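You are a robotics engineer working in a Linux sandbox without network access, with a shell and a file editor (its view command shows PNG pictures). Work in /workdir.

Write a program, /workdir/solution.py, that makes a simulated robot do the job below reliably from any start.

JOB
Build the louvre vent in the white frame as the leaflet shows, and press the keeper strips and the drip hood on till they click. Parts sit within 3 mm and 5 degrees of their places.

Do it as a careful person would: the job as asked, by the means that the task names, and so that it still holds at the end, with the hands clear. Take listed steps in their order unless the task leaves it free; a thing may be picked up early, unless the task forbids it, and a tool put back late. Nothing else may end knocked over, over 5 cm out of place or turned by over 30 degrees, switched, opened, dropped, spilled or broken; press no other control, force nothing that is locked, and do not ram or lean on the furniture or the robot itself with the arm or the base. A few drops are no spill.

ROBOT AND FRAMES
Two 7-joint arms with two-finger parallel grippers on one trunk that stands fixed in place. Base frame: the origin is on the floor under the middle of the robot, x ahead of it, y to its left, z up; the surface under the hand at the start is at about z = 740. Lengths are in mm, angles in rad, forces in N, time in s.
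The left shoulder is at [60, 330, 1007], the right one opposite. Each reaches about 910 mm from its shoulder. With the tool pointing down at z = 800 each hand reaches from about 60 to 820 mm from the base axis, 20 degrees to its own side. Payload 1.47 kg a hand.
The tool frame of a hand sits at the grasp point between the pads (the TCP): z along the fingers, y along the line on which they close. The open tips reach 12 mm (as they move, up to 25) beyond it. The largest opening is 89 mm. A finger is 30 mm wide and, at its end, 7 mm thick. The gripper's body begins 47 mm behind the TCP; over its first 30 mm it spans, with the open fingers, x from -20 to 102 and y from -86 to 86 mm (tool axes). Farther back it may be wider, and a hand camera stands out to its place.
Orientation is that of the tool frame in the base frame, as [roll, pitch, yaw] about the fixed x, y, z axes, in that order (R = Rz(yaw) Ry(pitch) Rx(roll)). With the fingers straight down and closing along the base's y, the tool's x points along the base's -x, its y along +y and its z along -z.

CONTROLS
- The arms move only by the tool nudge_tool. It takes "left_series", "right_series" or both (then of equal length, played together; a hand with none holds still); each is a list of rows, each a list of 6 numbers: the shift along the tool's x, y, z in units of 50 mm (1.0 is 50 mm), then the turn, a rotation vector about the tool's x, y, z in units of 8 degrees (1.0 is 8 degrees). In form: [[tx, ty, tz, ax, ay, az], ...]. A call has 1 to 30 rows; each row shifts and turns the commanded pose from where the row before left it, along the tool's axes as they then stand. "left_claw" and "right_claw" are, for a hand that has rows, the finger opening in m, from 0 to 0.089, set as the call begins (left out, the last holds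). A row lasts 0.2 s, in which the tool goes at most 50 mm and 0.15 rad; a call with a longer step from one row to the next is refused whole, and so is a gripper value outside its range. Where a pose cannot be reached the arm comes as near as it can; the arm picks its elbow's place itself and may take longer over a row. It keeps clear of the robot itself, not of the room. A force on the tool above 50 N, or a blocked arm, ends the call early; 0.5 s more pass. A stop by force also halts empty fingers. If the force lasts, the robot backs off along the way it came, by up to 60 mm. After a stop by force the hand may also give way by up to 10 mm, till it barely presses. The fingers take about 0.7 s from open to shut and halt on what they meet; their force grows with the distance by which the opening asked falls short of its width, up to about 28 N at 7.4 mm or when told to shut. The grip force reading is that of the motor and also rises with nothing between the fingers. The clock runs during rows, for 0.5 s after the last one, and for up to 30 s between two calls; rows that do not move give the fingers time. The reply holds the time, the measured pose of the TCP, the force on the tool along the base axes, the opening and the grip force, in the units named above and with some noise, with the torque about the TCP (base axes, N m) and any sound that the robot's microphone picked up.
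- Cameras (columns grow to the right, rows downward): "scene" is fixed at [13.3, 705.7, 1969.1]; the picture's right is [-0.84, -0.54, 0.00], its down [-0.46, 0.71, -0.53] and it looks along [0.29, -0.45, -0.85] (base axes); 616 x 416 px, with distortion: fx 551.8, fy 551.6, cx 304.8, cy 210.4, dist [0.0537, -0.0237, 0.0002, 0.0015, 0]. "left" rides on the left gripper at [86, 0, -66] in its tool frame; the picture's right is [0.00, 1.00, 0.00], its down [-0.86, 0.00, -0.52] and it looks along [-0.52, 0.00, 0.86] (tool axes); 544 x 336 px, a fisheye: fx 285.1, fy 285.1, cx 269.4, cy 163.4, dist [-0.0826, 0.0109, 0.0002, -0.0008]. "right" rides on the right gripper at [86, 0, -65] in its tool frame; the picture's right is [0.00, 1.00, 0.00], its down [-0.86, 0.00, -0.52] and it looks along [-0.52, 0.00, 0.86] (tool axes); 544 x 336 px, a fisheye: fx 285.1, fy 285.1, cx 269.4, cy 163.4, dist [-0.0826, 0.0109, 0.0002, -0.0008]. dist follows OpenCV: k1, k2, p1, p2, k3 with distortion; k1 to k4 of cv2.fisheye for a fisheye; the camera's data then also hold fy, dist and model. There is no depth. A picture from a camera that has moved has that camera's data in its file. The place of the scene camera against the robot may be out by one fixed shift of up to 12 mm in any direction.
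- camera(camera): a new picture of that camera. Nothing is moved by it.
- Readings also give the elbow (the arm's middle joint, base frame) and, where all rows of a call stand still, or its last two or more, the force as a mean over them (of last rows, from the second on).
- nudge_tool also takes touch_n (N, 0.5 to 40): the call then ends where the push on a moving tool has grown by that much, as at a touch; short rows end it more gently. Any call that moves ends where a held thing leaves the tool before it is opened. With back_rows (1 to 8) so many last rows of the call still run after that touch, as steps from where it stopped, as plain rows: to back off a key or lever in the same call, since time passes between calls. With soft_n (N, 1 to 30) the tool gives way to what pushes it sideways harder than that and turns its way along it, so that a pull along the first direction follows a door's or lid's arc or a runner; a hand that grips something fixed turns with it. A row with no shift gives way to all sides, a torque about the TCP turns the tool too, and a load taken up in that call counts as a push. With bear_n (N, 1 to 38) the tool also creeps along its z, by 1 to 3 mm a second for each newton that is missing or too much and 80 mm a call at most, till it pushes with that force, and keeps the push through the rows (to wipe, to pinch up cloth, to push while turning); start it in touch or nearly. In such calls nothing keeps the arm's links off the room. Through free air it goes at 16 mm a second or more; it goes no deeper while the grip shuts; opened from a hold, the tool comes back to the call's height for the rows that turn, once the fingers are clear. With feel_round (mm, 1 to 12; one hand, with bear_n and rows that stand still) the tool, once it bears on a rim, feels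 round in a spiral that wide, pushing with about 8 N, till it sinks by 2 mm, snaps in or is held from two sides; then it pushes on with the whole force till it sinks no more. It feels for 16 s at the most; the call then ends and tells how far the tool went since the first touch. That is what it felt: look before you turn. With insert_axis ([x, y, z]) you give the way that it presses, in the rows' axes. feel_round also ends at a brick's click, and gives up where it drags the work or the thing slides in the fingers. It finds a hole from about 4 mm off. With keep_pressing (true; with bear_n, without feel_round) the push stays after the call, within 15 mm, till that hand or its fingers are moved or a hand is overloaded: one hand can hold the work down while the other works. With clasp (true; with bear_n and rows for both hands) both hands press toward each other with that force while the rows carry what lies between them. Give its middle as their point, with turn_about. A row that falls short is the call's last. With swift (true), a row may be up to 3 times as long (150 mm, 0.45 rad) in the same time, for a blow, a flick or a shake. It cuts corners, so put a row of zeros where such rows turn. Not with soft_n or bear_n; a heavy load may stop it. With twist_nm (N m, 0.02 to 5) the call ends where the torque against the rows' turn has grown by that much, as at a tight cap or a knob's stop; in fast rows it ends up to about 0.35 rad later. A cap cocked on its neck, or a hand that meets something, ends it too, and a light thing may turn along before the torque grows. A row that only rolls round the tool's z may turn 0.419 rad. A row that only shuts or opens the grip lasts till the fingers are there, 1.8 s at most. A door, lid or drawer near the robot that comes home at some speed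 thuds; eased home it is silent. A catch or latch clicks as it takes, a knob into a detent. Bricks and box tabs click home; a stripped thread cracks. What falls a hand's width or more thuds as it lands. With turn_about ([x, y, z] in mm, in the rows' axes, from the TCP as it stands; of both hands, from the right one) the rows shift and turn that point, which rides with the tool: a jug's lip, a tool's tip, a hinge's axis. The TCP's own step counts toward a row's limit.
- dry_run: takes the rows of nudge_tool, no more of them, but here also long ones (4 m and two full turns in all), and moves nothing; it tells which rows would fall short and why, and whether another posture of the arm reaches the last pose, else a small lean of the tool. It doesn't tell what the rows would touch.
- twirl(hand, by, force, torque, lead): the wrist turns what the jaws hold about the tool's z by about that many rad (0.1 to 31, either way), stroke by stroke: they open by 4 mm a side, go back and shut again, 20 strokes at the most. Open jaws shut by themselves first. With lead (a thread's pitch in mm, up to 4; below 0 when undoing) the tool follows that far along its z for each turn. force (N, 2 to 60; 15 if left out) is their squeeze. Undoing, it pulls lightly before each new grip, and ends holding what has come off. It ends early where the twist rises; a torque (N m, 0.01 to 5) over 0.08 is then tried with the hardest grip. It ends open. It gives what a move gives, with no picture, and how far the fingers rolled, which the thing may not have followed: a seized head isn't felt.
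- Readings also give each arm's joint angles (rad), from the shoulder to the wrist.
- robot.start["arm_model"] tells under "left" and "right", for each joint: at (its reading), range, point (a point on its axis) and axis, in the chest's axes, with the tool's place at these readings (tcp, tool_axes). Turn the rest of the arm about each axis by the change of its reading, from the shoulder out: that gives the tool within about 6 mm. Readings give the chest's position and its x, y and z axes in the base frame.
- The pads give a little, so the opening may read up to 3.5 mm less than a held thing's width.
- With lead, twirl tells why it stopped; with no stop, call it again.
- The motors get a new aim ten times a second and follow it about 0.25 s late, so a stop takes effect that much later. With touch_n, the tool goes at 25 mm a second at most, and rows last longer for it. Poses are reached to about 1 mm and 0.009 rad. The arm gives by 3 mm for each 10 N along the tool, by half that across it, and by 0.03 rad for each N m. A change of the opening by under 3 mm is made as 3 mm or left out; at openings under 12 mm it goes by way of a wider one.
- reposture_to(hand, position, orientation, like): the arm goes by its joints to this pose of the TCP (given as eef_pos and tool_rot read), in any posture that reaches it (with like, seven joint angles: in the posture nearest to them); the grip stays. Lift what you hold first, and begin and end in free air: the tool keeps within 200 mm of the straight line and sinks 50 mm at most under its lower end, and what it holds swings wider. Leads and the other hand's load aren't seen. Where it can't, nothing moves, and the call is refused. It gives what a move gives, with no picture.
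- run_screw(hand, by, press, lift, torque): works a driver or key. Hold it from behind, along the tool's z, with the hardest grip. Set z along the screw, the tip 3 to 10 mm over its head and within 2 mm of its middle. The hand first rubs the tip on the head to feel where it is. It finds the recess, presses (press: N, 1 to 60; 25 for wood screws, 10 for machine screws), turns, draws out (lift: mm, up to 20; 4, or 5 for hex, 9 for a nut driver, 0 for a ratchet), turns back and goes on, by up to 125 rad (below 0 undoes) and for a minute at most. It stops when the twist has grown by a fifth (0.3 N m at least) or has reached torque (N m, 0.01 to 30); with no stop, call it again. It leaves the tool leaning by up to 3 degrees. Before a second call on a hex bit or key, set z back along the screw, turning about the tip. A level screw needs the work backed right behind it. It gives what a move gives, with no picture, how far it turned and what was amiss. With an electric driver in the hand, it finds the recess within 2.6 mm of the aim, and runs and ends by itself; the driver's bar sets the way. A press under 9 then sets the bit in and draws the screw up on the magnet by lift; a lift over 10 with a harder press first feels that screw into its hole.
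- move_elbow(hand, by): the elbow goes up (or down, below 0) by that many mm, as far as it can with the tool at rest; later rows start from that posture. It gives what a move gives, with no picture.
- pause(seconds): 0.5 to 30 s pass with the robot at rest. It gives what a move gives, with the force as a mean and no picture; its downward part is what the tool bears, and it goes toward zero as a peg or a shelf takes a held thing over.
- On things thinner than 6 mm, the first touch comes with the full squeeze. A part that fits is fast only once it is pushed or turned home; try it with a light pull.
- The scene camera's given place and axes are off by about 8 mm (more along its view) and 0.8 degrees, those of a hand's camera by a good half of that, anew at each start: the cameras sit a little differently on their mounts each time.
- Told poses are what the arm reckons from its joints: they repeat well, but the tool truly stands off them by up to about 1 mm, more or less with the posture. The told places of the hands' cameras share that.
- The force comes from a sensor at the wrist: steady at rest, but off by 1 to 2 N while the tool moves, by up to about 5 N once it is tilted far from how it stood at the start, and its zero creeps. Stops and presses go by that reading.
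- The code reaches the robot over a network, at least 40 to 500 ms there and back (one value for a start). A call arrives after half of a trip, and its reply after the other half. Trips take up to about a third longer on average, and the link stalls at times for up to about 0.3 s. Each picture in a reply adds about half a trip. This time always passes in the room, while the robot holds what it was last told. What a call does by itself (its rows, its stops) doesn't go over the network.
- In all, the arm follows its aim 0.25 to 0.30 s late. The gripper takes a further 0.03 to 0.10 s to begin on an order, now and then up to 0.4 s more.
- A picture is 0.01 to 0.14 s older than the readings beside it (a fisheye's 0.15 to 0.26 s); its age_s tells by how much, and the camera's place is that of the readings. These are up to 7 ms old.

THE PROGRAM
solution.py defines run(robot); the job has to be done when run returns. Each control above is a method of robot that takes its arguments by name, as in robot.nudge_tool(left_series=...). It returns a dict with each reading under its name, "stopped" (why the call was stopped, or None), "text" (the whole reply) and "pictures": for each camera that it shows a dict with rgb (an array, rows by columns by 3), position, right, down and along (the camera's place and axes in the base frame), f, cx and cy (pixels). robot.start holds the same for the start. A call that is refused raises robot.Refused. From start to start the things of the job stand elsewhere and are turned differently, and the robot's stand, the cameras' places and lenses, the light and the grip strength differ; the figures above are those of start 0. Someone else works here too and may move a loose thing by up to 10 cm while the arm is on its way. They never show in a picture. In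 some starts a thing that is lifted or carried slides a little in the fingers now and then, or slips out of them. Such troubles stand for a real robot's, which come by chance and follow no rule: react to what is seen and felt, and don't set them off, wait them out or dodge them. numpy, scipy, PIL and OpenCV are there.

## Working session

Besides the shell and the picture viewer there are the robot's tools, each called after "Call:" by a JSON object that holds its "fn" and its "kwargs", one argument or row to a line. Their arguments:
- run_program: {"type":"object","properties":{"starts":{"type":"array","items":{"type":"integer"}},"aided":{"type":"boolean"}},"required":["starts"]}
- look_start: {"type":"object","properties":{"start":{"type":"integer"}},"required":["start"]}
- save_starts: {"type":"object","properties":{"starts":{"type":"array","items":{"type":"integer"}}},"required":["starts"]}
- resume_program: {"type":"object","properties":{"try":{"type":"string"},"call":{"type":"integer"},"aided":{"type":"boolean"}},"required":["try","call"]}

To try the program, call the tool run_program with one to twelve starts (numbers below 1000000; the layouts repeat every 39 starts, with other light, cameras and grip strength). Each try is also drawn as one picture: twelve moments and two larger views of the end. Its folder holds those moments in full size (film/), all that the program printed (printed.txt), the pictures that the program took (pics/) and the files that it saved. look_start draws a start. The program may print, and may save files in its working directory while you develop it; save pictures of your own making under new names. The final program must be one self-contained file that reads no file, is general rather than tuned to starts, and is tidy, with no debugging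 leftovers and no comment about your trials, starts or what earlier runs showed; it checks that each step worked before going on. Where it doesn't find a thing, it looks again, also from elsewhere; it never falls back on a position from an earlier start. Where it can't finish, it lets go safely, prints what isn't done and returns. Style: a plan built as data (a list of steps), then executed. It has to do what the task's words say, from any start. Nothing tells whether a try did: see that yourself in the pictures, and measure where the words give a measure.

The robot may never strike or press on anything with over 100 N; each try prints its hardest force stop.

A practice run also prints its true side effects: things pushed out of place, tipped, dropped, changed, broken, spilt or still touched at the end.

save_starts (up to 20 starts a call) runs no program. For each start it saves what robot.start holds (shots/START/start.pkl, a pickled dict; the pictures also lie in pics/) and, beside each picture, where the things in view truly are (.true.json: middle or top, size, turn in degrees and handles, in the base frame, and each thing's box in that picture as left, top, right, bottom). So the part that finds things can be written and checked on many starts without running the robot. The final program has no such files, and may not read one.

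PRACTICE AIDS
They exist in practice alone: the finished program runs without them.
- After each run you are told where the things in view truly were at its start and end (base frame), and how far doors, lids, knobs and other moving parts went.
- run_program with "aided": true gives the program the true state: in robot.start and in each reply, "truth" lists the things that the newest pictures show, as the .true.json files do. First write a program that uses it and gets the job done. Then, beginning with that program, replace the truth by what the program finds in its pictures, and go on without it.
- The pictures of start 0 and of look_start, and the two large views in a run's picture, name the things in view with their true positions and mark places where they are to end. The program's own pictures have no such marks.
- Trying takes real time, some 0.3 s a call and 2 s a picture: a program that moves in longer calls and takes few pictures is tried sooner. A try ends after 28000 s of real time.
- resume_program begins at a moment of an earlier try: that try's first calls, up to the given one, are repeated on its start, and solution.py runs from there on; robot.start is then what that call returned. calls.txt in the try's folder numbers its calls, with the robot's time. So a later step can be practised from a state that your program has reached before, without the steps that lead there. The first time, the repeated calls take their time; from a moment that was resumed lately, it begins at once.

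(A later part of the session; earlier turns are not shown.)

```bash
cd /workdir && cat src/c_find.py src/c_find2.py
```

```text
# ---------------------------------------------------------------- the things of the job

def ramp(value, none, full):
    return np.clip((value - none) / (full - none), 0, 1)


def blueness(rgb):
    return (rgb[..., 2] - rgb[..., 0]) / (rgb.mean(-1) + 0.1)


COLOURS = {  # from 0 to 1, of colours that are given as multiples of the table's
    'red': lambda rgb: ramp(rgb[..., 0] / (rgb[..., 1] + 0.05), 1.3, 1.8),
    'white': lambda rgb: ramp(rgb.mean(-1), 1.0, 1.25),
    'paper': lambda rgb: ramp(blueness(rgb), 0.0, 0.06) * ramp(rgb.mean(-1), 0.7, 0.9),
    'black': lambda rgb: ramp(rgb[..., 0], 0.8, 0.5) * ramp(blueness(rgb), -0.2, 0),
    'bluish': lambda rgb: ramp(rgb[..., 2] - rgb[..., 0], -0.05, 0.1) * ramp(rgb[..., 0], 1.0, 0.8),
    'blue': lambda rgb: ramp(blueness(rgb), 0.02, 0.2) * ramp(rgb[..., 2], 0.35, 0.65),
}


@dataclass(eq=False)
class Kind:
    name: str
    shape: Shape          # what its edges look like
    hull: Shape           # what it hides and is in the way of
    colour: str
    level: float          # the height of the face by which it is found
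    patches: list         # rectangles (x0, x1, y0, y1) that have the colour, seen from above
    feet: tuple = (0,)    # heights at which it may stand, on the table or in a rack
    symmetric: bool = True

    @property
    def bare(self):
        """What its edges look like out of its rack."""
        return self.hull if self is SLAT else self.shape


def bar(length, width, height, edges_above=-math.inf):
    return Shape([box(-length / 2, length / 2, -width / 2, width / 2, 0, height)], 4, edges_above)


FRAME = Kind('frame', frame_shape(), frame_shape(), 'red', 34.7, [(-127, -114, -55, 55)], symmetric=False)
LEAFLET = Kind('leaflet', Shape([prism([(0, 0), (0.2, 0), (142.2, 265), (142, 265)], 0, -210, 210)], 10),
               Shape([prism([(-8, 0), (290, 0), (150, 272), (132, 272)], 0, -220, 220)], 12),
               'paper', 0, [(-205, 205, 3, 12)], symmetric=False)
SCREEN = Kind('screen', screen_shape(), Shape([box(-106, 106, -78, 78, 0, 5), box(-1.5, 1.5, -20, 20, 5, 17)]),
              'blue', 5, [(-103, 103, 71, 75), (-103, 103, -75, -71), (-2, 2, -70, 70)])
COMB = Kind('comb', comb_shape(), bar(213, 12, COMB_HEIGHT), 'black', COMB_HEIGHT, [(-104, 104, -4, 4)], (0, 4), False)
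SLAT = Kind('slat', bar(188, 3, 38, 17), bar(188, 3, 38), 'bluish', 38, [(-92, 92, 0, 0)], (5,))
KEEPER = Kind('keeper strip', keeper_shape(), bar(212, 19, 12.4), 'white', 12.4, [(-104, 104, -7, 7)])
HOOD = Kind('drip hood', hood_shape(), hood_shape(), 'blue', 14.7, [(-71, 71, -10, 7)], symmetric=False)


@dataclass(eq=False)
class Thing:
    kind: Kind
    pose: np.ndarray
    merit: float = 0.0
    astray: bool = False     # it has fallen or gone, and may lie any way
    home: np.ndarray = None  # where it was last taken from while it stood upright

    def distance(self, points):
        return self.kind.hull.distance(moved(inv(self.pose), points))

    def outline(self):
        return moved(self.pose, self.kind.hull.points)

    def middle(self):
        return moved(self.pose, (self.kind.hull.low + self.kind.hull.high) / 2)


def overhead_view(shots, grid, table):
    """At each point of a level grid: the mean colour, in multiples of the table's, and the mean edge.

    An edge is a complex number: its strength, up to 1, at twice the angle of its normal.
    """
    colours, edges, weights = 0, 0, 1e-6
    for shot in shots:
        pixels, sight = shot.project(grid), shot.camera[:3, 3] - grid
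        weight = shot.shows(pixels) * (300 * sight[..., 2] / (sight ** 2).sum(-1)) ** 3
        colour = sample(shot.rgb, pixels) / table_colour(shot, table)
        tone = np.log(colour + 0.15)
        slope = (cv2.Sobel(tone, -1, 1, 0) + 1j * cv2.Sobel(tone, -1, 0, 1)) ** 2
        colours = colours + weight[..., None] * colour
        edges = edges + weight * slope.sum(-1) / (abs(slope).sum(-1) + 0.15)
        weights = weights + weight
    return colours / weights[..., None], edges / weights


def likely_poses(kind, shots, area, table, others, grain=2.0):
    """Yields scores and poses, best first, at which the kind's top face shows its colour and its edges."""
    x0, x1, y0, y1 = area
    grid = np.stack(np.meshgrid(np.arange(x0, x1, grain), np.arange(y0, y1, grain), [table]), -1)[:, :, 0]
    colours, edges = overhead_view(shots, grid + [0, 0, kind.level + np.mean(kind.feet)], table)
    colours = COLOURS[kind.colour](colours)
    for thing in others:
        local, hull = moved(inv(thing.pose), grid)[..., :2], thing.kind.hull
        colours[((local > hull.low[:2]) & (local < hull.high[:2])).all(-1)] = 0
    level = (abs(kind.shape.points[:, 2] - kind.level) < 0.5) & (abs(kind.shape.tangents[:, 2]) < 0.01)
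    rim, tangents = kind.shape.points[level], kind.shape.tangents[level]
    face = np.array([(x, y, 0) for x0, x1, y0, y1 in kind.patches
                     for x in np.linspace(x0, x1, 9) for y in np.linspace(y0, y1, 5)])
    margin = int(2 * norm(rim, axis=1).max() / grain) + 4
    colours, edges = np.pad(colours, margin), np.pad(edges, margin)
    best, angles = np.zeros(colours.shape), np.zeros(colours.shape)
    coloured = np.flatnonzero(colours > 0.25)
    for angle in np.arange(0, 180 if kind.symmetric else 360, 2.0):
        turned = turn('z', angle)
        to_face, to_rim = [(moved(turned, points) / grain).round().astype(int) @ [1, colours.shape[1], 0]
                           for points in (face, rim)]
        cells = coloured - to_face[len(face) // 2]
        cells = cells[colours.take(cells[:, None] + to_face[::6]).mean(1) > 0.35]
        normals = -(moved(turned, tangents) @ [1, 1j, 0]) ** 2
        score = (edges.take(cells[:, None] + to_rim) @ normals.conj()).real / len(rim)
        score *= colours.take(cells[:, None] + to_face).mean(1)
        better = score > best.flat[cells]
        best.flat[cells[better]], angles.flat[cells[better]] = score[better], angle
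    best, angles = best[margin:-margin, margin:-margin], angles[margin:-margin, margin:-margin]
    while best.max() > 0.1:
        peak = np.unravel_index(best.argmax(), best.shape)
        pose = shift(*grid[peak]) @ turn('z', angles[peak])
        yield best[peak], pose
        best[(abs(moved(inv(pose), grid)[..., :2]) < kind.shape.high[:2] * [1, 0.5] + 8).all(-1)] = 0


def table_edge(shots, frame):
    """The frame's pose, drawn back to the long edge before it at which the table's colour ends."""
    steps = np.arange(-400, -130, 1.5)
    grid = moved(frame, np.stack(np.meshgrid(steps, np.arange(-400, 400, 1.5), [0]), -1)[:, :, 0])
    colours, edges = overhead_view(shots, grid, frame[2, 3])
    bare = ramp(norm(colours - 1, axis=2), 0.5, 0.2)
    strength = (edges.real[:, :-6] * bare[:, 6:]).mean(0)
    return frame @ shift(steps[np.convolve(strength, (1, 2, 3, 2, 1), 'same').argmax()])


def best_shots(shots, point, count=6):
    """The pictures that show the point largest."""
    showing = [shot for shot in shots if shot.shows(shot.project(point + np.eye(3) * 40)).any()]
    return sorted(showing, key=lambda shot: norm(shot.camera[:3, 3] - point))[:count]


def search(kind, count, shots, area, table, others):
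    """Up to so many things of a kind within the area, the surest first, that stand clear of the others."""
    found, flips, asides = [], (0, 180) if kind in (COMB, HOOD) else (0,), (0, 2.5, -2.5) if kind is SLAT else (0,)
    for score, seed in itertools.islice(likely_poses(kind, shots, area, table, others), 2 * count + 3 if shots else 0):
        near = best_shots(shots, seed[:3, 3])
        trials = [fit_on_plane(near, kind.shape, seed @ shift(0, aside, foot) @ turn('z', flip), others)
                  for foot in kind.feet for flip in flips for aside in asides]
        pose, fit = max(trials, key=lambda trial: trial[1].support)
        pose, fit = fit_on_plane(near, kind.shape, slid_along(near, kind.shape, pose, others), others, (1.5, 1, 0.7))
        found.append(Thing(kind, pose, math.sqrt(score) * fit.support * min(1, fit.count / 60)))
    kept = []
    for thing in sorted(found, key=lambda thing: -thing.merit):
        if all((other.distance(thing.outline()) < -0.5).mean() < 0.03 for other in [*others, *kept]):
            kept.append(thing)
    return kept


# ---------------------------------------------------------------- parts that have fallen and may lie any way

SECTIONS = {  # where the long edges of a part are, as (y, z) in its axes
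    SCREEN: [(-78, 5), (78, 5), (-68, 5), (68, 5)],
    COMB: [(-6, 0), (6, 0), (-6, COMB_HEIGHT), (6, COMB_HEIGHT)],
    SLAT: [(0, 0), (0, 38)],
    KEEPER: [(-9.5, 0), (9.5, 0), (-9.5, 12.4), (9.5, 12.4)],
    HOOD: [(-12.5, 0), (-12.5, 14.7), (-2.5, 14.7), (12.3, 2.6)],
}
TOPPLED = {  # how it comes to rest if not upright: its roll, and its height over the table
    SCREEN: [],
    COMB: [(90, 0), (-90, 0)],
    SLAT: [(90, 0), (90, SLAT_RACK_HEIGHT)],
    KEEPER: [(90, 0), (180, 0)],
    HOOD: [(90, 0), (180, 0), (-140, 0)],
}
FREELY, RESTING = (10, 10, 10, 15, 5, 5), (10, 10, 0.01, 0.01, 0.01, 5)


def fit_in_space(shots, part, blockers, widths, spread):
    """Refines a part's pose by shifts and turns along and across its length and upward; gives the fit."""
    pivot, start = shift(*part.middle()) @ turn('z', heading(part.pose)), part.pose

    def posed(values):
        return pivot @ motion(values) @ inv(pivot) @ start

    fit = fit_edges(shots, part.kind.bare, lambda values, shot: inv(shot.camera) @ posed(values),
                    spread, widths, blockers)
    part.pose = posed(fit.values)
    return fit


def straight_edges(shot, focal=285):
    """The rays, in the base axes, to both ends of each long straight edge in a picture."""
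    rays = np.stack(np.meshgrid(np.arange(-400, 400), np.arange(-240, 240), [focal]), -1)[:, :, 0]
    grey = sample(shot.rgb.mean(-1), shot.pixels(rays)).astype(np.uint8)
    ends = np.insert(cv2.createLineSegmentDetector().detect(grey)[0].reshape(-1, 2, 2), 2, 0, axis=2) + rays[0, 0]
    in_sight = shot.shows(shot.pixels(np.linspace(ends[:, 0], ends[:, 1], 12))).mean(0) > 0.3
    return ends[in_sight & (norm(ends[:, 0] - ends[:, 1], axis=1) > 40)] @ shot.camera[:3, :3].T


class Hunt:
    """Finds a part by long edges that belong to no known thing and that several pictures agree on."""

    def __init__(self, kind, shots, table, others, racks):
        self.kind, self.table, self.others, self.blockers = kind, table, others, [*others, *racks]
        ground = np.median([table_colour(shot, table) for shot in shots], 0)
        self.shots = [self.masked(shot, ground) for shot in shots]

    def masked(self, shot, ground):
        """A copy of the picture with the known edges covered, and with a map of where it has a part's tint."""
        colours, shot = shot.rgb / ground, copy.copy(shot)
        shot.tint = np.maximum(ramp(blueness(colours), 0.02, 0.1), COLOURS[self.kind.colour](colours))
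        shot.clear = shot.clear.copy()
        for thing in self.others:
            shape = thing.kind.shape
            index = visible_edges(shot, shape, inv(shot.camera) @ thing.pose, ())[0]
            dashes = shape.points[index, None] + shape.tangents[index, None] * [[-0.6], [0.6]] * shape.spacing
            dashes = shot.project(moved(thing.pose, dashes)).round().astype(np.int32)
            cv2.polylines(shot.clear, list(dashes), False, 0, 2)
        return shot

    def mean_over(self, points, measure):
        """For each row of points: the mean of measure(shot, pixels) over the pictures that show them."""
        total, seen = 0, points.shape[1] / 2
        for shot in self.shots:
            pixels = shot.project(points)
            shown = shot.shows(pixels)
            total, seen = total + (measure(shot, pixels) * shown).sum(1), seen + shown.sum(1)
        return total / seen

    def edge_evidence(self, lines):
        """From 0 to 1: how clearly a part's edge shows along each of the lines, which are given by their ends."""
        def contrast(shot, pixels):
            normals = unit(np.gradient(pixels, axis=1))[..., ::-1] * [-1, 1]
            before, after = sample(shot.rgb, pixels - normals), sample(shot.rgb, pixels + normals)
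            tint = np.maximum(sample(shot.tint, pixels - 2 * normals), sample(shot.tint, pixels + 2 * normals))
            return tint * np.minimum(10 * norm(after - before, axis=2) / (norm(after + before, axis=2) + 60), 1)

        return self.mean_over(np.linspace(lines[:, 0], lines[:, 1], 10, axis=1), contrast)

    def bulk_evidence(self, poses):
        """From 0 to 1: how far the bulk of the part, at each of the poses, shows its tint."""
        section = np.array(SECTIONS[self.kind])
        core = np.array([(x, *corner) for x in np.linspace(-0.8, 0.8, 5) * self.kind.hull.high[0]
                         for corner in 0.65 * section + 0.35 * section.mean(0)])
        points = np.array([moved(pose, core) for pose in poses])
        return self.mean_over(points, lambda shot, pixels: sample(shot.tint, pixels))

    def lines(self, area):
        """Yields the ends of edges that lie over the area, the clearest first."""
        lines, rays = [np.zeros((0, 2, 3))], {shot: straight_edges(shot) for shot in self.shots}
        for a, b in itertools.permutations(self.shots, 2):
            planes, eye = unit(np.cross(rays[b][:, 0], rays[b][:, 1])), a.camera[:3, 3]
            ends = eye + rays[a][:, :, None] * (planes @ (b.camera[:3, 3] - eye) / (rays[a] @ planes.T))[..., None]
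            lines.append(ends.swapaxes(1, 2).reshape(-1, 2, 3))
        lines, limits = np.vstack(lines), np.r_[area, self.table - 3, self.table + 100]
        lines = lines[((lines > limits[::2]) & (lines < limits[1::2])).all((1, 2))]
        rise, length = abs(lines[:, 1, 2] - lines[:, 0, 2]), norm(lines[:, 1] - lines[:, 0], axis=1)
        lines = lines[(rise < 0.55 * length) & (length > 50) & (length < 2 * self.kind.hull.high[0] + 8)][:30000]
        if len(lines):
            lines = lines[np.argsort(-self.edge_evidence(lines) * norm(lines[:, 1] - lines[:, 0], axis=1) ** 0.3)]
        while len(lines):
            yield lines[0]
            lines = lines[norm(np.cross(lines - lines[0, 0], unit(lines[0, 1] - lines[0, 0])), axis=2).max(1) > 4]

    def poses_along(self, line):
        """Yields scores and poses at which one long edge of the part lies on the line and the others show best."""
        (x, y, z), half = unit(line[1] - line[0]), norm(line[1] - line[0]) / 2
        axes = shift(*line.mean(0)) @ turn('z', math.degrees(math.atan2(y, x))) @ turn('y', -math.degrees(math.asin(z)))
        rolls = np.linspace(-1, 1, 121) * {SCREEN: 30, SLAT: 100}.get(self.kind, 180)
        edges = np.array([[(-half, *corner), (half, *corner)] for corner in SECTIONS[self.kind]])
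        for corner, flip in itertools.product(SECTIONS[self.kind], (0,) if self.kind.symmetric else (0, 180)):
            poses = [axes @ turn('x', roll) @ turn('z', flip) @ inv(shift(0, *corner)) for roll in rolls]
            lines = np.array([moved(pose, edges) for pose in poses])
            scores = self.edge_evidence(lines.reshape(-1, 2, 3)).reshape(len(rolls), -1).mean(1)
            scores *= self.bulk_evidence(poses) * (lines[..., 2].min((1, 2)) > self.table - 4)
            yield scores.max(), poses[scores.argmax()]

    def resting_poses(self, part):
        """Yields the poses in which the part could rest about where it is."""
        lies = [(0, foot) for foot in self.kind.feet] + TOPPLED[self.kind]
        for (roll, foot), flip in itertools.product(lies, (0, 180)):
            turned = Thing(self.kind, turn('z', heading(part.pose) + flip) @ turn('x', roll))
            lift = self.table + foot - turned.outline()[:, 2].min()
            yield shift(*(part.middle() - turned.middle())[:2], lift) @ turned.pose

    def refined(self, pose, spread):
        """The part fitted from this pose on; its merit is about the number of edge points that speak for it."""
        part = Thing(self.kind, pose, astray=True)
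        fit_in_space(self.shots, part, self.blockers, (3, 1.5), spread)
        part.pose = slid_along(self.shots, self.kind.bare, part.pose, self.blockers, 80)
        fit = fit_in_space(self.shots, part, self.blockers, (2, 1, 0.7), spread)
        part.merit = fit.count * (fit.support - 0.4) * self.bulk_evidence([part.pose])[0]
        sunk = [(other.kind.shape.distance(moved(inv(other.pose), part.outline())) < -1.5).mean()
                for other in self.others]
        if fit.support < 0.55 or part.outline()[:, 2].min() < self.table - 4 or max(sunk) > 0.03:
            part.merit = 0
        if spread is RESTING:
            part.merit, part.astray = 1.2 * part.merit, pose[2, 2] < 0.99
        return part

    def finds(self, area, guesses):
        """The part in the poses that are likely within the area, the best first; guesses are also worth a try."""
        guesses = [guess.pose for guess in guesses]
        seeds = [seed for line in itertools.islice(self.lines(area), 20) for seed in self.poses_along(line)]
        poses = [pose for _, pose in sorted(seeds, key=lambda seed: -seed[0])[:24]]
        found = sorted([self.refined(pose, FREELY) for pose in poses + guesses], key=lambda part: -part.merit)
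        poses = [pose for part in found[:2] for pose in self.resting_poses(part)]
        found += [self.refined(pose, RESTING) for pose in poses + guesses]
        return sorted([part for part in found if part.merit > 50], key=lambda part: -part.merit)
```

```bash
cd /workdir && cat src/d_robot.py src/e_plan.py
```

```text
# ---------------------------------------------------------------- arms and hands

UPPER_ARM, FOREARM = np.array([52.5, 0, 293]), np.array([-77.5, 0, 342.5])
WRIST, TOOL_LENGTH = np.array([-76, 0, 97.0]), 149.8
JOINT_LOW = np.array([-3.054, -2.024, -3.054, 0.76, -3.054, -0.7, -3.054])  # short of folding the hand back
JOINT_HIGH = np.array([3.054, 2.059, 3.054, 3.159, 3.054, 3.106, 3.054])
ROW_UNITS = np.array([50, 50, 50, 8, 8, 8])
WIDE_OPEN = 89


class Trouble(Exception):
    """Something did not go as planned."""


def about(axis, angles):
    """Rotation matrices for an array of joint angles."""
    i, j = {'y': (2, 0), 'z': (0, 1)}[axis]
    matrices = np.tile(np.eye(3), np.shape(angles) + (1, 1))
    matrices[..., i, i] = matrices[..., j, j] = np.cos(angles)
    matrices[..., j, i], matrices[..., i, j] = np.sin(angles), -np.sin(angles)
    return matrices


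def wrapped(angles):
    return (angles + np.pi) % (2 * np.pi) - np.pi


def camera_at(position, azimuth, tilt):
    """The tool pose that puts the camera at the position, tilted from straight down toward the azimuth."""
    facing = turn('z', azimuth) @ turn('y', CAMERA_TILT - tilt) @ DOWN
    return shift(*position) @ facing @ shift(*-CAMERA_MOUNT[:3, 3])


class Arm:
    """The kinematics of one arm."""

    def __init__(self, side):
        self.side, self.outward = side, 1 if side == 'left' else -1
        self.shoulder = np.array([60, 330 * self.outward, 1007.0])
        self.signs = np.array([-self.outward, 1] * 4)[:7]

    def chain(self, joints):
        """The tool's pose and the places of elbow and wrist, for one posture or many."""
        angles = (joints * self.signs).T
        upper = about('z', angles[0]) @ about('y', angles[1]) @ about('z', angles[2])
        fore = upper @ about('y', angles[3])
        flange = fore @ about('z', angles[4]) @ about('y', angles[5])
        elbow = self.shoulder + upper @ UPPER_ARM
        wrist = elbow + fore @ FOREARM
        tool = np.tile(np.eye(4), joints.shape[:-1] + (1, 1))
        tool[..., :3, :3] = flange @ about('z', angles[6] + np.pi)
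        tool[..., :3, 3] = wrist + flange @ (WRIST + [0, 0, TOOL_LENGTH])
        return tool, elbow, wrist

    def postures(self, tool):
        """Joint angles that give the tool this pose, for a close series of angles of the last joint."""
        q7 = np.linspace(-3.05, 3.05, 240)
        flange = tool[:3, :3] @ about('z', -q7 - np.pi)
        reach = tool[:3, 3] - flange @ (WRIST + [0, 0, TOOL_LENGTH]) - self.shoulder
        bend = ((reach ** 2).sum(1) - UPPER_ARM @ UPPER_ARM - FOREARM @ FOREARM) / (2 * norm(UPPER_ARM) * norm(FOREARM))
        q4 = math.atan2(*UPPER_ARM[::2]) - math.atan2(*FOREARM[::2]) + np.arccos(np.clip(bend, -1, 1))
        in_forearm, in_flange = about('y', -q4) @ UPPER_ARM + FOREARM, np.einsum('nji,nj->ni', flange, reach)
        sine = -in_flange[:, 1] / in_forearm[:, 0]
        fits = (abs(bend) < 1) & (abs(sine) < 1)
        q4, q7, flange, in_forearm, in_flange, sine = (v[fits] for v in (q4, q7, flange, in_forearm, in_flange, sine))
        found = []
        for q5 in (np.arcsin(sine), wrapped(np.pi - np.arcsin(sine))):
            q6 = wrapped(np.arctan2(np.cos(q5) * in_forearm[:, 0], in_forearm[:, 2])
                         - np.arctan2(in_flange[:, 0], in_flange[:, 2]))
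            upper = flange @ about('y', -q6) @ about('z', -q5) @ about('y', -q4)
            for s in (1, -1):
                q1, q2 = np.arctan2(s * upper[:, 1, 2], s * upper[:, 0, 2]), s * np.arccos(upper[:, 2, 2].clip(-1, 1))
                found.append(np.c_[q1, q2, np.arctan2(s * upper[:, 2, 1], -s * upper[:, 2, 0]), q4, q5, q6, q7])
        joints = np.vstack(found) * self.signs
        return joints[((joints > JOINT_LOW) & (joints < JOINT_HIGH)).all(1)]

    def strain(self, joints):
        """How awkward postures are: near the joints' limits, twisted, or with a low elbow."""
        margin = np.minimum(joints - JOINT_LOW, JOINT_HIGH - joints)
        sag = np.maximum(0, 1200 - self.chain(joints)[1][..., 2]) / 150
        return np.maximum(0, 0.5 - margin) ** 2 @ [20, 20, 20, 10, 20, 20, 20] + sag ** 2 \
            + joints ** 2 @ [0.1, 0, 0.3, 0, 0.3, 0, 0]

    def effort(self, *tools):
        """The least strain with which the hardest of the poses can be held; infinite if it is out of reach."""
        return max(self.strain(self.postures(tool)).min(initial=math.inf) for tool in tools)

    def follow(self, tools):
        """The postures for the first pose, and for each the mean cost of going on through the others."""
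        options = self.postures(tools[-1])
        costs = self.strain(options)
        for tool in reversed(tools[:-1]):
            earlier = self.postures(tool)
            onward = costs + 4 * cdist(earlier, options, 'sqeuclidean')
            options, costs = earlier, self.strain(earlier) + onward.min(1, initial=math.inf)
        return options, costs / len(tools)

    def ranked_postures(self, tools, near):
        """Yields a few unlike postures for the first pose from which the others follow smoothly, best first."""
        options, costs = self.follow(tools)
        costs = costs + 0.2 * ((options - near) ** 2).sum(1)
        for _ in range(5):
            if costs.min(initial=math.inf) < math.inf:
                best = options[costs.argmin()]
                yield best
                costs[abs(options - best).max(1) < 0.7] = math.inf


class Hand(Arm):
    """One hand of the robot. It keeps the pose last commanded (aim) and what it holds (load, in tool axes)."""

    def __init__(self, robot, side, readings):
        super().__init__(side)
        self.robot, self.readings = robot, readings
        self.mount, self.offsets, self.calibrated = CAMERA_MOUNT, np.zeros(7), False
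        self.aim, self.load, self.clicks = self.pose, None, 0
        resting = self.postures(shift(300, 560 * self.outward, 1080) @ turn('z', -40 * self.outward) @ DOWN)
        self.rest = resting[self.strain(resting).argmin()]

    def reading(self, name):
        return np.array(self.readings[f'{self.side}_{name}'], float)

    @property
    def leverage(self):
        """How the tool shifts and turns, in its own axes, for a degree of each joint."""
        tool, *others = self.chain(self.joints + np.radians(np.eye(8, 7, -1) / 100))[0]
        return 100 * np.array([difference(tool, other) for other in others])

    @property
    def pose(self):
        """The tool's pose as told, put right for the offsets of the joints."""
        told = shift(*self.reading('eef_pos'))
        told[:3, :3] = Rotation.from_euler('xyz', self.reading('tool_rot')).as_matrix()
        return told @ motion(self.offsets @ self.leverage)

    @property
    def joints(self):
        return self.reading('joint angles')

    @property
    def gap(self):
        return float(self.reading('finger_gap'))

    def call(self, control, **arguments):
        """Works a control of the robot; gives the reason why it stopped early, or an empty text."""
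        reply = getattr(self.robot, control)(**arguments)
        self.readings.update(reply)
        self.clicks += bool(re.search(r'heard.*(snap|click)', reply['text']))
        return reply['stopped'] or ''

    def give_up(self, reason):
        self.aim = self.pose
        raise Trouble(f'the {self.side} hand was stopped: {reason}')

    def move(self, goal, stride=40.0, touch=None, opening=None, still=0):
        """Goes straight to the goal, by stride mm a row; tells whether a touch of so many N ended the move."""
        start, way = self.aim, difference(self.aim, goal)
        poses = between(start, goal, stride, 7) + [goal] * still
        rows = [(difference(a, b) / ROW_UNITS).round(6).tolist() for a, b in zip(poses, poses[1:])]
        options = {'touch_n': touch} if touch else {}
        if opening is not None:
            options[f'{self.side}_claw'] = opening / 1000
        for first in range(0, len(rows), 30):
            reason = self.call('nudge_tool', **{f'{self.side}_series': rows[first:first + 30]}, **options)
            if touch and "row's line" in reason:
                done = difference(start, self.pose)[:3] @ way[:3] / (way[:3] @ way[:3])
                self.aim = start @ motion(way * np.clip(done, 0, 1))
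                return True
            if reason:
                self.give_up(reason)
        self.aim = goal
        return False

    def correct(self, goal):
        """The aim that brings the tool to the goal, in view of how it now stands off its aim."""
        return goal @ inv(self.pose) @ self.aim

    def grip(self, opening):
        """Sets the opening; should something slip from between the fingers meanwhile, they go on."""
        for _ in range(3):
            with contextlib.suppress(Trouble):
                return self.move(self.aim, opening=opening)
        return self.move(self.aim, opening=opening)

    def swing(self, joints):
        """Goes by the joints to a posture."""
        tool = self.chain(joints)[0]
        reason = self.call('reposture_to', hand=self.side, position=tool[:3, 3].tolist(), like=joints.tolist(),
                           orientation=Rotation.from_matrix(tool[:3, :3]).as_euler('xyz').tolist())
        if reason:
            self.give_up(reason)
        self.aim = tool @ motion(self.offsets @ self.leverage)

    def feel(self):
        """Force and torque (N mm) on the tool at rest, in the base axes."""
        self.call('pause', seconds=0.6)
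        return np.array([self.reading('ft_force'), 1000 * self.reading('torque')])

    def bear(self, push, free):
        """Presses with a force, given in the base axes, till that is reached or something clicks, and eases off.

        The arm gives unevenly, so it is steered by how the force differs from its reading in free air.
        """
        start, clicks = self.aim, self.clicks
        with contextlib.suppress(Trouble):
            for _ in range(14):
                missing = push + self.reading('ft_force') - free
                if self.clicks > clicks or missing @ unit(push) < 3:
                    break
                self.move(shift(*np.clip(0.25 * missing, -6, 6)) @ self.aim, stride=3, still=1)
        self.move(start, stride=6)

    def shoot(self):
        self.call('pause', seconds=0.6)
        return Shot(self, self.robot.camera(camera=self.side)['pictures'][self.side])


# ---------------------------------------------------------------- grasps and the plan

@functools.cache
def hand_shape(gap):
    return Shape(hand_prisms(gap), 6)


def clearance(shape, pose, things):
    """How near a shape at this pose comes to the nearest of the things, up to 60 mm."""
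    points, least = moved(pose, shape.points), 60.0
    for thing in things:
        local, hull = moved(inv(thing.pose), points), thing.kind.hull
        near = ((local > hull.low - least) & (local < hull.high + least)).all(1)
        if near.any():
            least = min(least, hull.distance(local[near]).min(), shape.distance(moved(inv(pose), thing.outline())).min())
    return least


@dataclass(eq=False)
class Grasp:
    tool: np.ndarray      # in the part's axes
    width: float
    opening: float
    closing: float
    cost: float
    upset: np.ndarray     # how the closing fingers turn the part

    def taking(self, part):
        """The part's pose once the fingers have closed on it."""
        return part.pose @ self.upset


def pinches(width, opening, top, tips, offsets, pitches, yaws=(0, 180), closing=0):
    """Grasps across a part, with the lowest corner of the fingers at one of the heights in tips.

    Offsets shift the pinched patch from the part's middle and pitches lean the hand, both toward its camera.
    The first of each series is the one preferred.
    """
    for tip, offset, pitch, yaw in itertools.product(tips, offsets, pitches, yaws):
        tool = shift(z=tip + 15 * abs(math.sin(math.radians(pitch)))) @ turn('y', -pitch) @ shift(z=tip_reach(width))
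        pad = moved(tool, np.mgrid[-14.5:15, 0:1, 0.5:40].reshape(3, -1).T - [0, 0, tip_reach(width)])
        middle = pad[pad[:, 2] < top, 0].mean()
        cost = 0.3 * abs(tip - tips[0]) + 0.08 * abs(offset) + 0.06 * abs(pitch - pitches[0])
        yield Grasp(turn('z', yaw) @ shift(-offset - middle) @ tool @ DOWN, width, opening, closing, cost, np.eye(4))


def upsetting(grasps, axis, angles, cost, height=0):
    """Grasps that come at a far part askew, and so turn it about an axis at this height."""
    return [replace(grasp, upset=turn_about(axis, angle, (0, 0, height)), cost=grasp.cost + cost + abs(angle) / 10)
            for grasp in grasps for angle in angles]


def rolled(grasps, rolls, y, z):
    """The grasps, turned about a line along the part, for a part that lies rolled by one of these angles."""
    return [replace(grasp, tool=shift(0, y, z) @ turn('x', -roll) @ grasp.tool) for grasp in grasps for roll in rolls]


GRASPS = {
    SCREEN: [*pinches(3.5, 20, 17, (5.7,), (0,), (0, -15, 15, -30), (90, 270))],
    COMB: [*pinches(12, 24, COMB_HEIGHT, (29,), (0, 27, -27, 54), (0, -15, 15, -30, -45)),
           *upsetting(pinches(12, 28, COMB_HEIGHT, (29,), (0, 27), (0, -15, -30)), 'x', (8, -8, 12, -12), 10, 38)],
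    SLAT: [*pinches(3, 12, 38, (19, 24), (0, 20, -20), (0, -15, 15, -30))],
    KEEPER: [*pinches(19, 27, 12.4, (3, 6.5), (0, 25, -25, 50, -50), (0, -15, 15, -30, -45))],
    HOOD: [*pinches(24.8, 32, 6, (-15, -11), (45, -45, 54, -54), (0, -15, 15, -30, -45))],
}
ENDS, LEANS = (78, 55, 30, 0, -78), (0, -15, 15, -30)
MAKESHIFT = {  # to get a part out of a tight place, or up from how it has fallen
    SCREEN: [],
    COMB: rolled(pinches(COMB_HEIGHT, 57, 6, (-4, -1), ENDS, LEANS), (90, -90), 0, COMB_HEIGHT / 2),
    SLAT: [*pinches(3, 12, 38, (22, 28), (78, -78), LEANS),
           *rolled([*pinches(38, 46, 1.5, (-6,), ENDS, LEANS), *pinches(38, 46, 1.5, (-1.1,), ENDS, (0,))],
                   (90, -90), 0, 19)],
    KEEPER: [*pinches(19, 23.5, 12.4, (6.5,), (90, -90), LEANS),
             *rolled(pinches(19, 27, 6.2, (-3.2, 0), ENDS, LEANS), (180,), 0, 6.2),
             *rolled(pinches(12.4, 21, 9.5, (-6.5, 0), ENDS, LEANS), (90, -90), 0, 6.2)],
    HOOD: [*rolled(pinches(14.7, 24, -2.5, (-11, -8), (58, 35, -58), LEANS), (90,), 0, 7.35),
           *rolled(pinches(10, 14, 0, (-3.5,), (58, 35, -58), (0,)), (180,), -7.5, 0)],
}
# The hood's sloping lip holds only by its very edge, so on the table it can just be slid; it is lifted by an overhang.
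SLIDING = [*pinches(24.8, 34, 3, (1,), (0,), (0, -15, -30, -45), closing=15)]
TURNING = upsetting(pinches(20, 52, 8, (1,), (0,), (-45,), closing=12), 'z', (25, -25, 40, -40), 0)
FINGER_TIPS = [*pinches(0, 0, 1.2, (0,), (0,), (0, -15, 15, -30, 30, -45))]

AS_IT_IS = (np.eye(4),)
EITHER_END = (np.eye(4), turn('z', 180))
LEANING = tuple(turn_about('x', angle, (0, -7.5, 11)) for angle in (0, 4, 8, 12))


@dataclass
class Step:
    task: str
    kind: Kind
    seat: np.ndarray      # where the part belongs, in the frame's axes
    way: tuple            # heights over the seat: start of the way in, places to feel that it runs free, end
    slack: float          # so far short of the end it may be let go
    top: np.ndarray       # where the finger tips feel for the seated part, in its axes
    variants: tuple = AS_IT_IS  # turns of the part on its way in that do as well
    push: float = 0       # with so many N a part that clicks is pushed while it is still held
    presses: tuple = ()   # places along a part that clicks at which the finger tips press it home
    firmness: float = 0   # and with so many N
    sweep: np.ndarray = None  # the line along which the finger tips meet a raised end of a slat


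def slot(k):
    """The seat of the slat in slot k, counted from the red block."""
    mouth = shift(FIRST_SLOT + k * SLOT_PITCH, 0, FLOOR + COMB_HEIGHT)
    return mouth @ turn('y', -SLOT_LEAN) @ turn('z', 90) @ shift(z=-44)


SIDES = (('left', 1), ('right', -1))
UPRIGHT = turn('x', SLOT_LEAN)
PLAN = [
    Step('lay the insect screen into the frame', SCREEN, shift(z=FLOOR), (56, 42, 0), 10,
         shift(z=17) @ turn('z', 90), EITHER_END),
    *[Step(f'stand a comb along the {side} wall', COMB, shift(0, s * (COMB_SEAT - 0.7), FLOOR), (56, 42, 22, 0), 3.5,
           shift(2, 0, COMB_HEIGHT)) for side, s in SIDES],
    *[Step(f'slide slat {SLOT_COUNT - k} into its slots', SLAT, slot(k), (56, 5), 20,
           shift(z=38), EITHER_END, sweep=shift(0, -4, 49)) for k in range(SLOT_COUNT - 1, 0, -1)],
    Step('start the last slat in its slots by the near wall and let it slide home', SLAT, slot(0), (56, 25.5), 8,
         shift(0, -1.5, 38) @ UPRIGHT @ shift(y=3), EITHER_END, sweep=shift(z=47) @ UPRIGHT @ shift(y=2.5)),
    *[Step(f'press a keeper strip onto the {side} comb', KEEPER, shift(0, s * COMB_SEAT, 56.7), (18, 0), 11,
           shift(z=12.4), EITHER_END, push=22, presses=(0, 70, -70), firmness=32) for side, s in SIDES],
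    Step('press the drip hood onto the far wall', HOOD, shift(116.1, 0, 48) @ turn('z', -90), (22, 3), 6.5,
         shift(0, -7.5, 14.7) @ turn('z', 90), LEANING, presses=(0, 45, -45), firmness=38),
]
```

```bash
cd /workdir && cat src/f_bench.py
```

```text
# ---------------------------------------------------------------- getting about and looking

AIR = 105     # hands travel so high over the table
REACH = 1000  # and get at nothing farther ahead than this
SURE = 2.0    # the merit of a part that has been in a hand, or clearly seen from all sides


def obstacle(shape):
    return Kind('obstacle', shape, shape, '', 0, [])


def block(*limits):
    return obstacle(Shape([box(*limits)], 20))


RACKS = {SLAT: block(-62, 62, -15, 15, 0, SLAT_RACK_HEIGHT), COMB: block(-58, 58, -20, 20, 0, 16)}
TABLE_TOP, ARM_BASE = block(-2, 900, -900, 900, -40, 0), block(-75, 75, -75, 75, -300, 60)


class Bench:
    """The two hands and what they know of the table."""

    def __init__(self, robot):
        readings = dict(robot.start)
        self.hands = [Hand(robot, side, readings) for side in ('right', 'left')]
        self.table, self.frame, self.top = TABLE_HEIGHT, None, None
        self.fixed, self.loose, self.racks = [], [], {}
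        self.bases = [Thing(ARM_BASE, shift(*hand.shoulder)) for hand in self.hands]

    def things(self, but=None):
        return [thing for thing in self.fixed + self.loose if thing is not but]

    def obstacles(self, but):
        return [*self.things(but), *self.racks.values(), *self.bases]

    @staticmethod
    def bodies(gap, load, tool):
        return [(hand_shape(round(gap)), tool)] + ([(load.kind.hull, tool @ load.pose)] if load else [])

    def height(self, gap, load, tool):
        """How far the lowest point of a hand and its load is over the table."""
        return min(moved(pose, shape.points)[:, 2].min() for shape, pose in self.bodies(gap, load, tool)) - self.table

    def on_table(self, pose):
        return shift(*pose[:2, 3], self.table) @ turn('z', heading(pose))

    def raised(self, gap, load, tool):
        return shift(z=max(0, AIR - self.height(gap, load, tool))) @ tool

    def is_free(self, hand, postures):
        """Whether arm, hand and load stay in free air in all of these postures."""
        tall = self.fixed + [Thing(obstacle(shape), pose) for other in self.hands if other is not hand and other.load
                             for shape, pose in self.bodies(other.gap, other.load, other.pose)]
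        for tool, elbow, wrist in zip(*hand.chain(postures)):
            links = np.vstack([np.linspace(elbow, wrist, 5), np.linspace(wrist, (tool @ shift(z=-150))[:3, 3], 3)])
            if self.height(hand.gap, hand.load, tool) < AIR - 22 or links[:, 2].min() < self.table + 140:
                return False
            if any(thing.distance(links).min() < 70 for thing in tall):
                return False
            if any(clearance(*body, tall) < 10 for body in self.bodies(hand.gap, hand.load, tool)):
                return False
        return True

    def routes(self, hand, end):
        """Yields the straight swing, then detours that pass higher and nearer to the shoulder."""
        yield [end]
        middle = (hand.joints + end) / 2
        tool = hand.chain(middle)[0]
        inward = unit((hand.shoulder - tool[:3, 3]) * [1, 1, 0])
        for up, back in ((60, 0), (60, 80), (140, 80), (140, 170), (220, 220)):
            options = hand.postures(shift(*inward * back) @ shift(z=up) @ self.raised(hand.gap, hand.load, tool))
            if len(options):
                yield [options[norm(options - middle, axis=1).argmin()], end]
        yield [hand.rest, end]

    def free_routes(self, hand, end):
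        for route in self.routes(hand, end):
            if self.is_free(hand, np.vstack([np.linspace(a, b, 16)[1:] for a, b in zip([hand.joints, *route], route)])):
                yield route

    def swing_to(self, hand, postures, opening=None):
        """Lifts the hand into free air, sets its opening, and swings it to the first posture to which there is a way."""
        lifted = self.raised(hand.gap, hand.load, hand.aim)
        if lifted[2, 3] > hand.aim[2, 3] + 5:
            hand.move(lifted, stride=25)
        if opening is not None and abs(hand.gap - opening) > 1:
            hand.grip(opening)
        for joints in postures:
            for route in itertools.islice(self.free_routes(hand, joints), 2):
                with contextlib.suppress(hand.robot.Refused):
                    for posture in route:
                        hand.swing(posture)
                    return
        raise Trouble(f'the {hand.side} hand finds no free way')

    def park(self, but=None):
        for hand in self.hands:
            if hand is not but and abs(hand.joints - hand.rest).max() > 0.2:
                self.swing_to(hand, [hand.rest])

    def travel(self, hand, tools, opening=None):
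        """Takes the hand to the first pose, ready for the others; the other hand makes room."""
        self.park(but=hand)
        self.swing_to(hand, hand.ranked_postures(tools, hand.joints), opening)

    def viewpoints(self, hand, point, distance, tilts):
        """Yields strain and tool pose for the ways in which the hand's camera can look at a point."""
        for azimuth, tilt in itertools.product(range(-180, 180, 30), tilts):
            back = (turn('z', azimuth) @ turn('y', -tilt))[:3, 2]
            tool = camera_at(point + distance * back, azimuth, tilt + 6)
            strain = hand.effort(tool)
            if strain < 6 and self.height(WIDE_OPEN, None, tool) > AIR \
                    and clearance(hand_shape(WIDE_OPEN), tool, self.fixed) > 35:
                yield strain + norm(difference(hand.aim, tool)[3:]) / 300, tool

    def look(self, point, count=1, distance=280, tilts=(5, 20, 35), hands=None):
        """Pictures of a point from up to so many sides, taken by the hand that gets there more easily."""
        for distance, tilts in ((distance, tilts), (distance + 80, (35, 50)), (distance + 180, (50, 60))):
            choices = [(hand, list(self.viewpoints(hand, point, distance, tilts))) for hand in hands or self.hands]
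            hand, views = max(choices, key=lambda choice: sum(1 / (1 + strain) for strain, _ in choice[1]))
            if views:
                break
        chosen = []
        while views and len(chosen) < count:
            scores = [min([norm(difference(tool, other)[3:]) for other in chosen], default=0) / 20 - strain
                      for strain, tool in views]
            chosen.append(views.pop(np.argmax(scores))[1])
        return self.pictures(hand, sorted(chosen, key=heading))

    def pictures(self, hand, tools):
        shots = []
        for tool in tools:
            with contextlib.suppress(Trouble):
                self.travel(hand, [tool], WIDE_OPEN)
                shots.append(hand.shoot())
        return shots

    def sweep(self, x):
        """Pictures of the whole table from higher up than anything on it."""
        views = ((400, -15, 15), (140, 0, 15), (140, 0, 42), (300, -15, 42))
        return [shot for hand in self.hands for shot in self.pictures(
            hand, [camera_at((x, y * hand.outward, 1150), azimuth * hand.outward, tilt) for y, azimuth, tilt in views])]

    def find_frame(self):
        """Finds the frame and calibrates both arms and their cameras on it, keeping off whatever stands behind it."""
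        shots = []
        for x, least_support in ((430, 0.8), (500, 0.77), (360, 0.72)):
            shots += self.sweep(x)
            for frame in search(FRAME, 1, shots, (300, 850, -350, 400), self.table, [])[:1]:
                self.fixed = [frame, Thing(LEAFLET, frame.pose @ shift(140) @ turn('z', -90))]
                for hand in self.hands:
                    shots += self.look(frame.pose[:3, 3] + [0, 0, 30], 6, 290, (5, 20, 35, 50), [hand])
                pose = calibrate(self.hands, shots, FRAME.shape, frame.pose, least_support)
                if pose is not None:
                    frame.pose, self.frame, self.table = pose, frame, pose[2, 3]
                    return shots
        raise Trouble('the frame is not to be found')

    def scan(self, count=1, distance=330):
        """Pictures of the table all round the frame."""
        spots = ((-40, -300), (250, -300), (250, 0), (250, 300), (-40, 280), (-130, 0))
        return [shot for x, y in spots for shot in self.look(self.frame.pose[:3, 3] + [x, y, 0], count, distance)]

    def table_area(self):
        return self.top.pose[0, 3] - 70, REACH, -640, 700

    def survey(self, kinds):
        """Finds the frame, the leaflet, the table's edge and so many parts of each kind."""
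        shots = self.find_frame()
        for leaflet in search(LEAFLET, 1, shots, (self.frame.pose[0, 3], 1080, -640, 700), self.table, [self.frame])[:1]:
            self.fixed = [self.frame, leaflet]
        shots += self.scan()
        self.top = Thing(TABLE_TOP, table_edge(shots, self.frame.pose))
        for kind, count in kinds.items():
            self.loose += search(kind, count, shots, self.table_area(), self.table, self.things())[:count]
        for part in self.loose:
            self.note_rack(part)

    def note_rack(self, part):
        """A slat or comb that stands upright a little over the table stands in a rack."""
        if part.kind in RACKS and not part.astray and part.pose[2, 3] > self.table + 2:
            self.racks.setdefault(part, Thing(RACKS[part.kind], part.pose @ shift(z=self.table - part.pose[2, 3])))

    def find_again(self, part):
        """Looks from all sides for a part round the place where it was last seen; tells whether it is found."""
        (x, y, _), others = part.middle(), self.things(part)
        area = x - 230, min(x + 230, REACH), y - 230, y + 230
        shots = self.look(np.array([x, y, self.table]), 5)
        found = search(part.kind, 1, shots, area, self.table, others)[:2]
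        if len(shots) > 1:
            hunt = Hunt(part.kind, shots, self.table, others, self.racks.values())
            found = hunt.finds((max(area[0], self.top.pose[0, 3] + 5), *area[1:]), found) + found
        if part.home is None:
            self.racks.pop(part, None)
        if not found:
            self.loose.remove(part)
            return False
        part.pose, part.merit, part.astray = found[0].pose, min(found[0].merit, SURE), found[0].astray
        self.note_rack(part)
        return True
```

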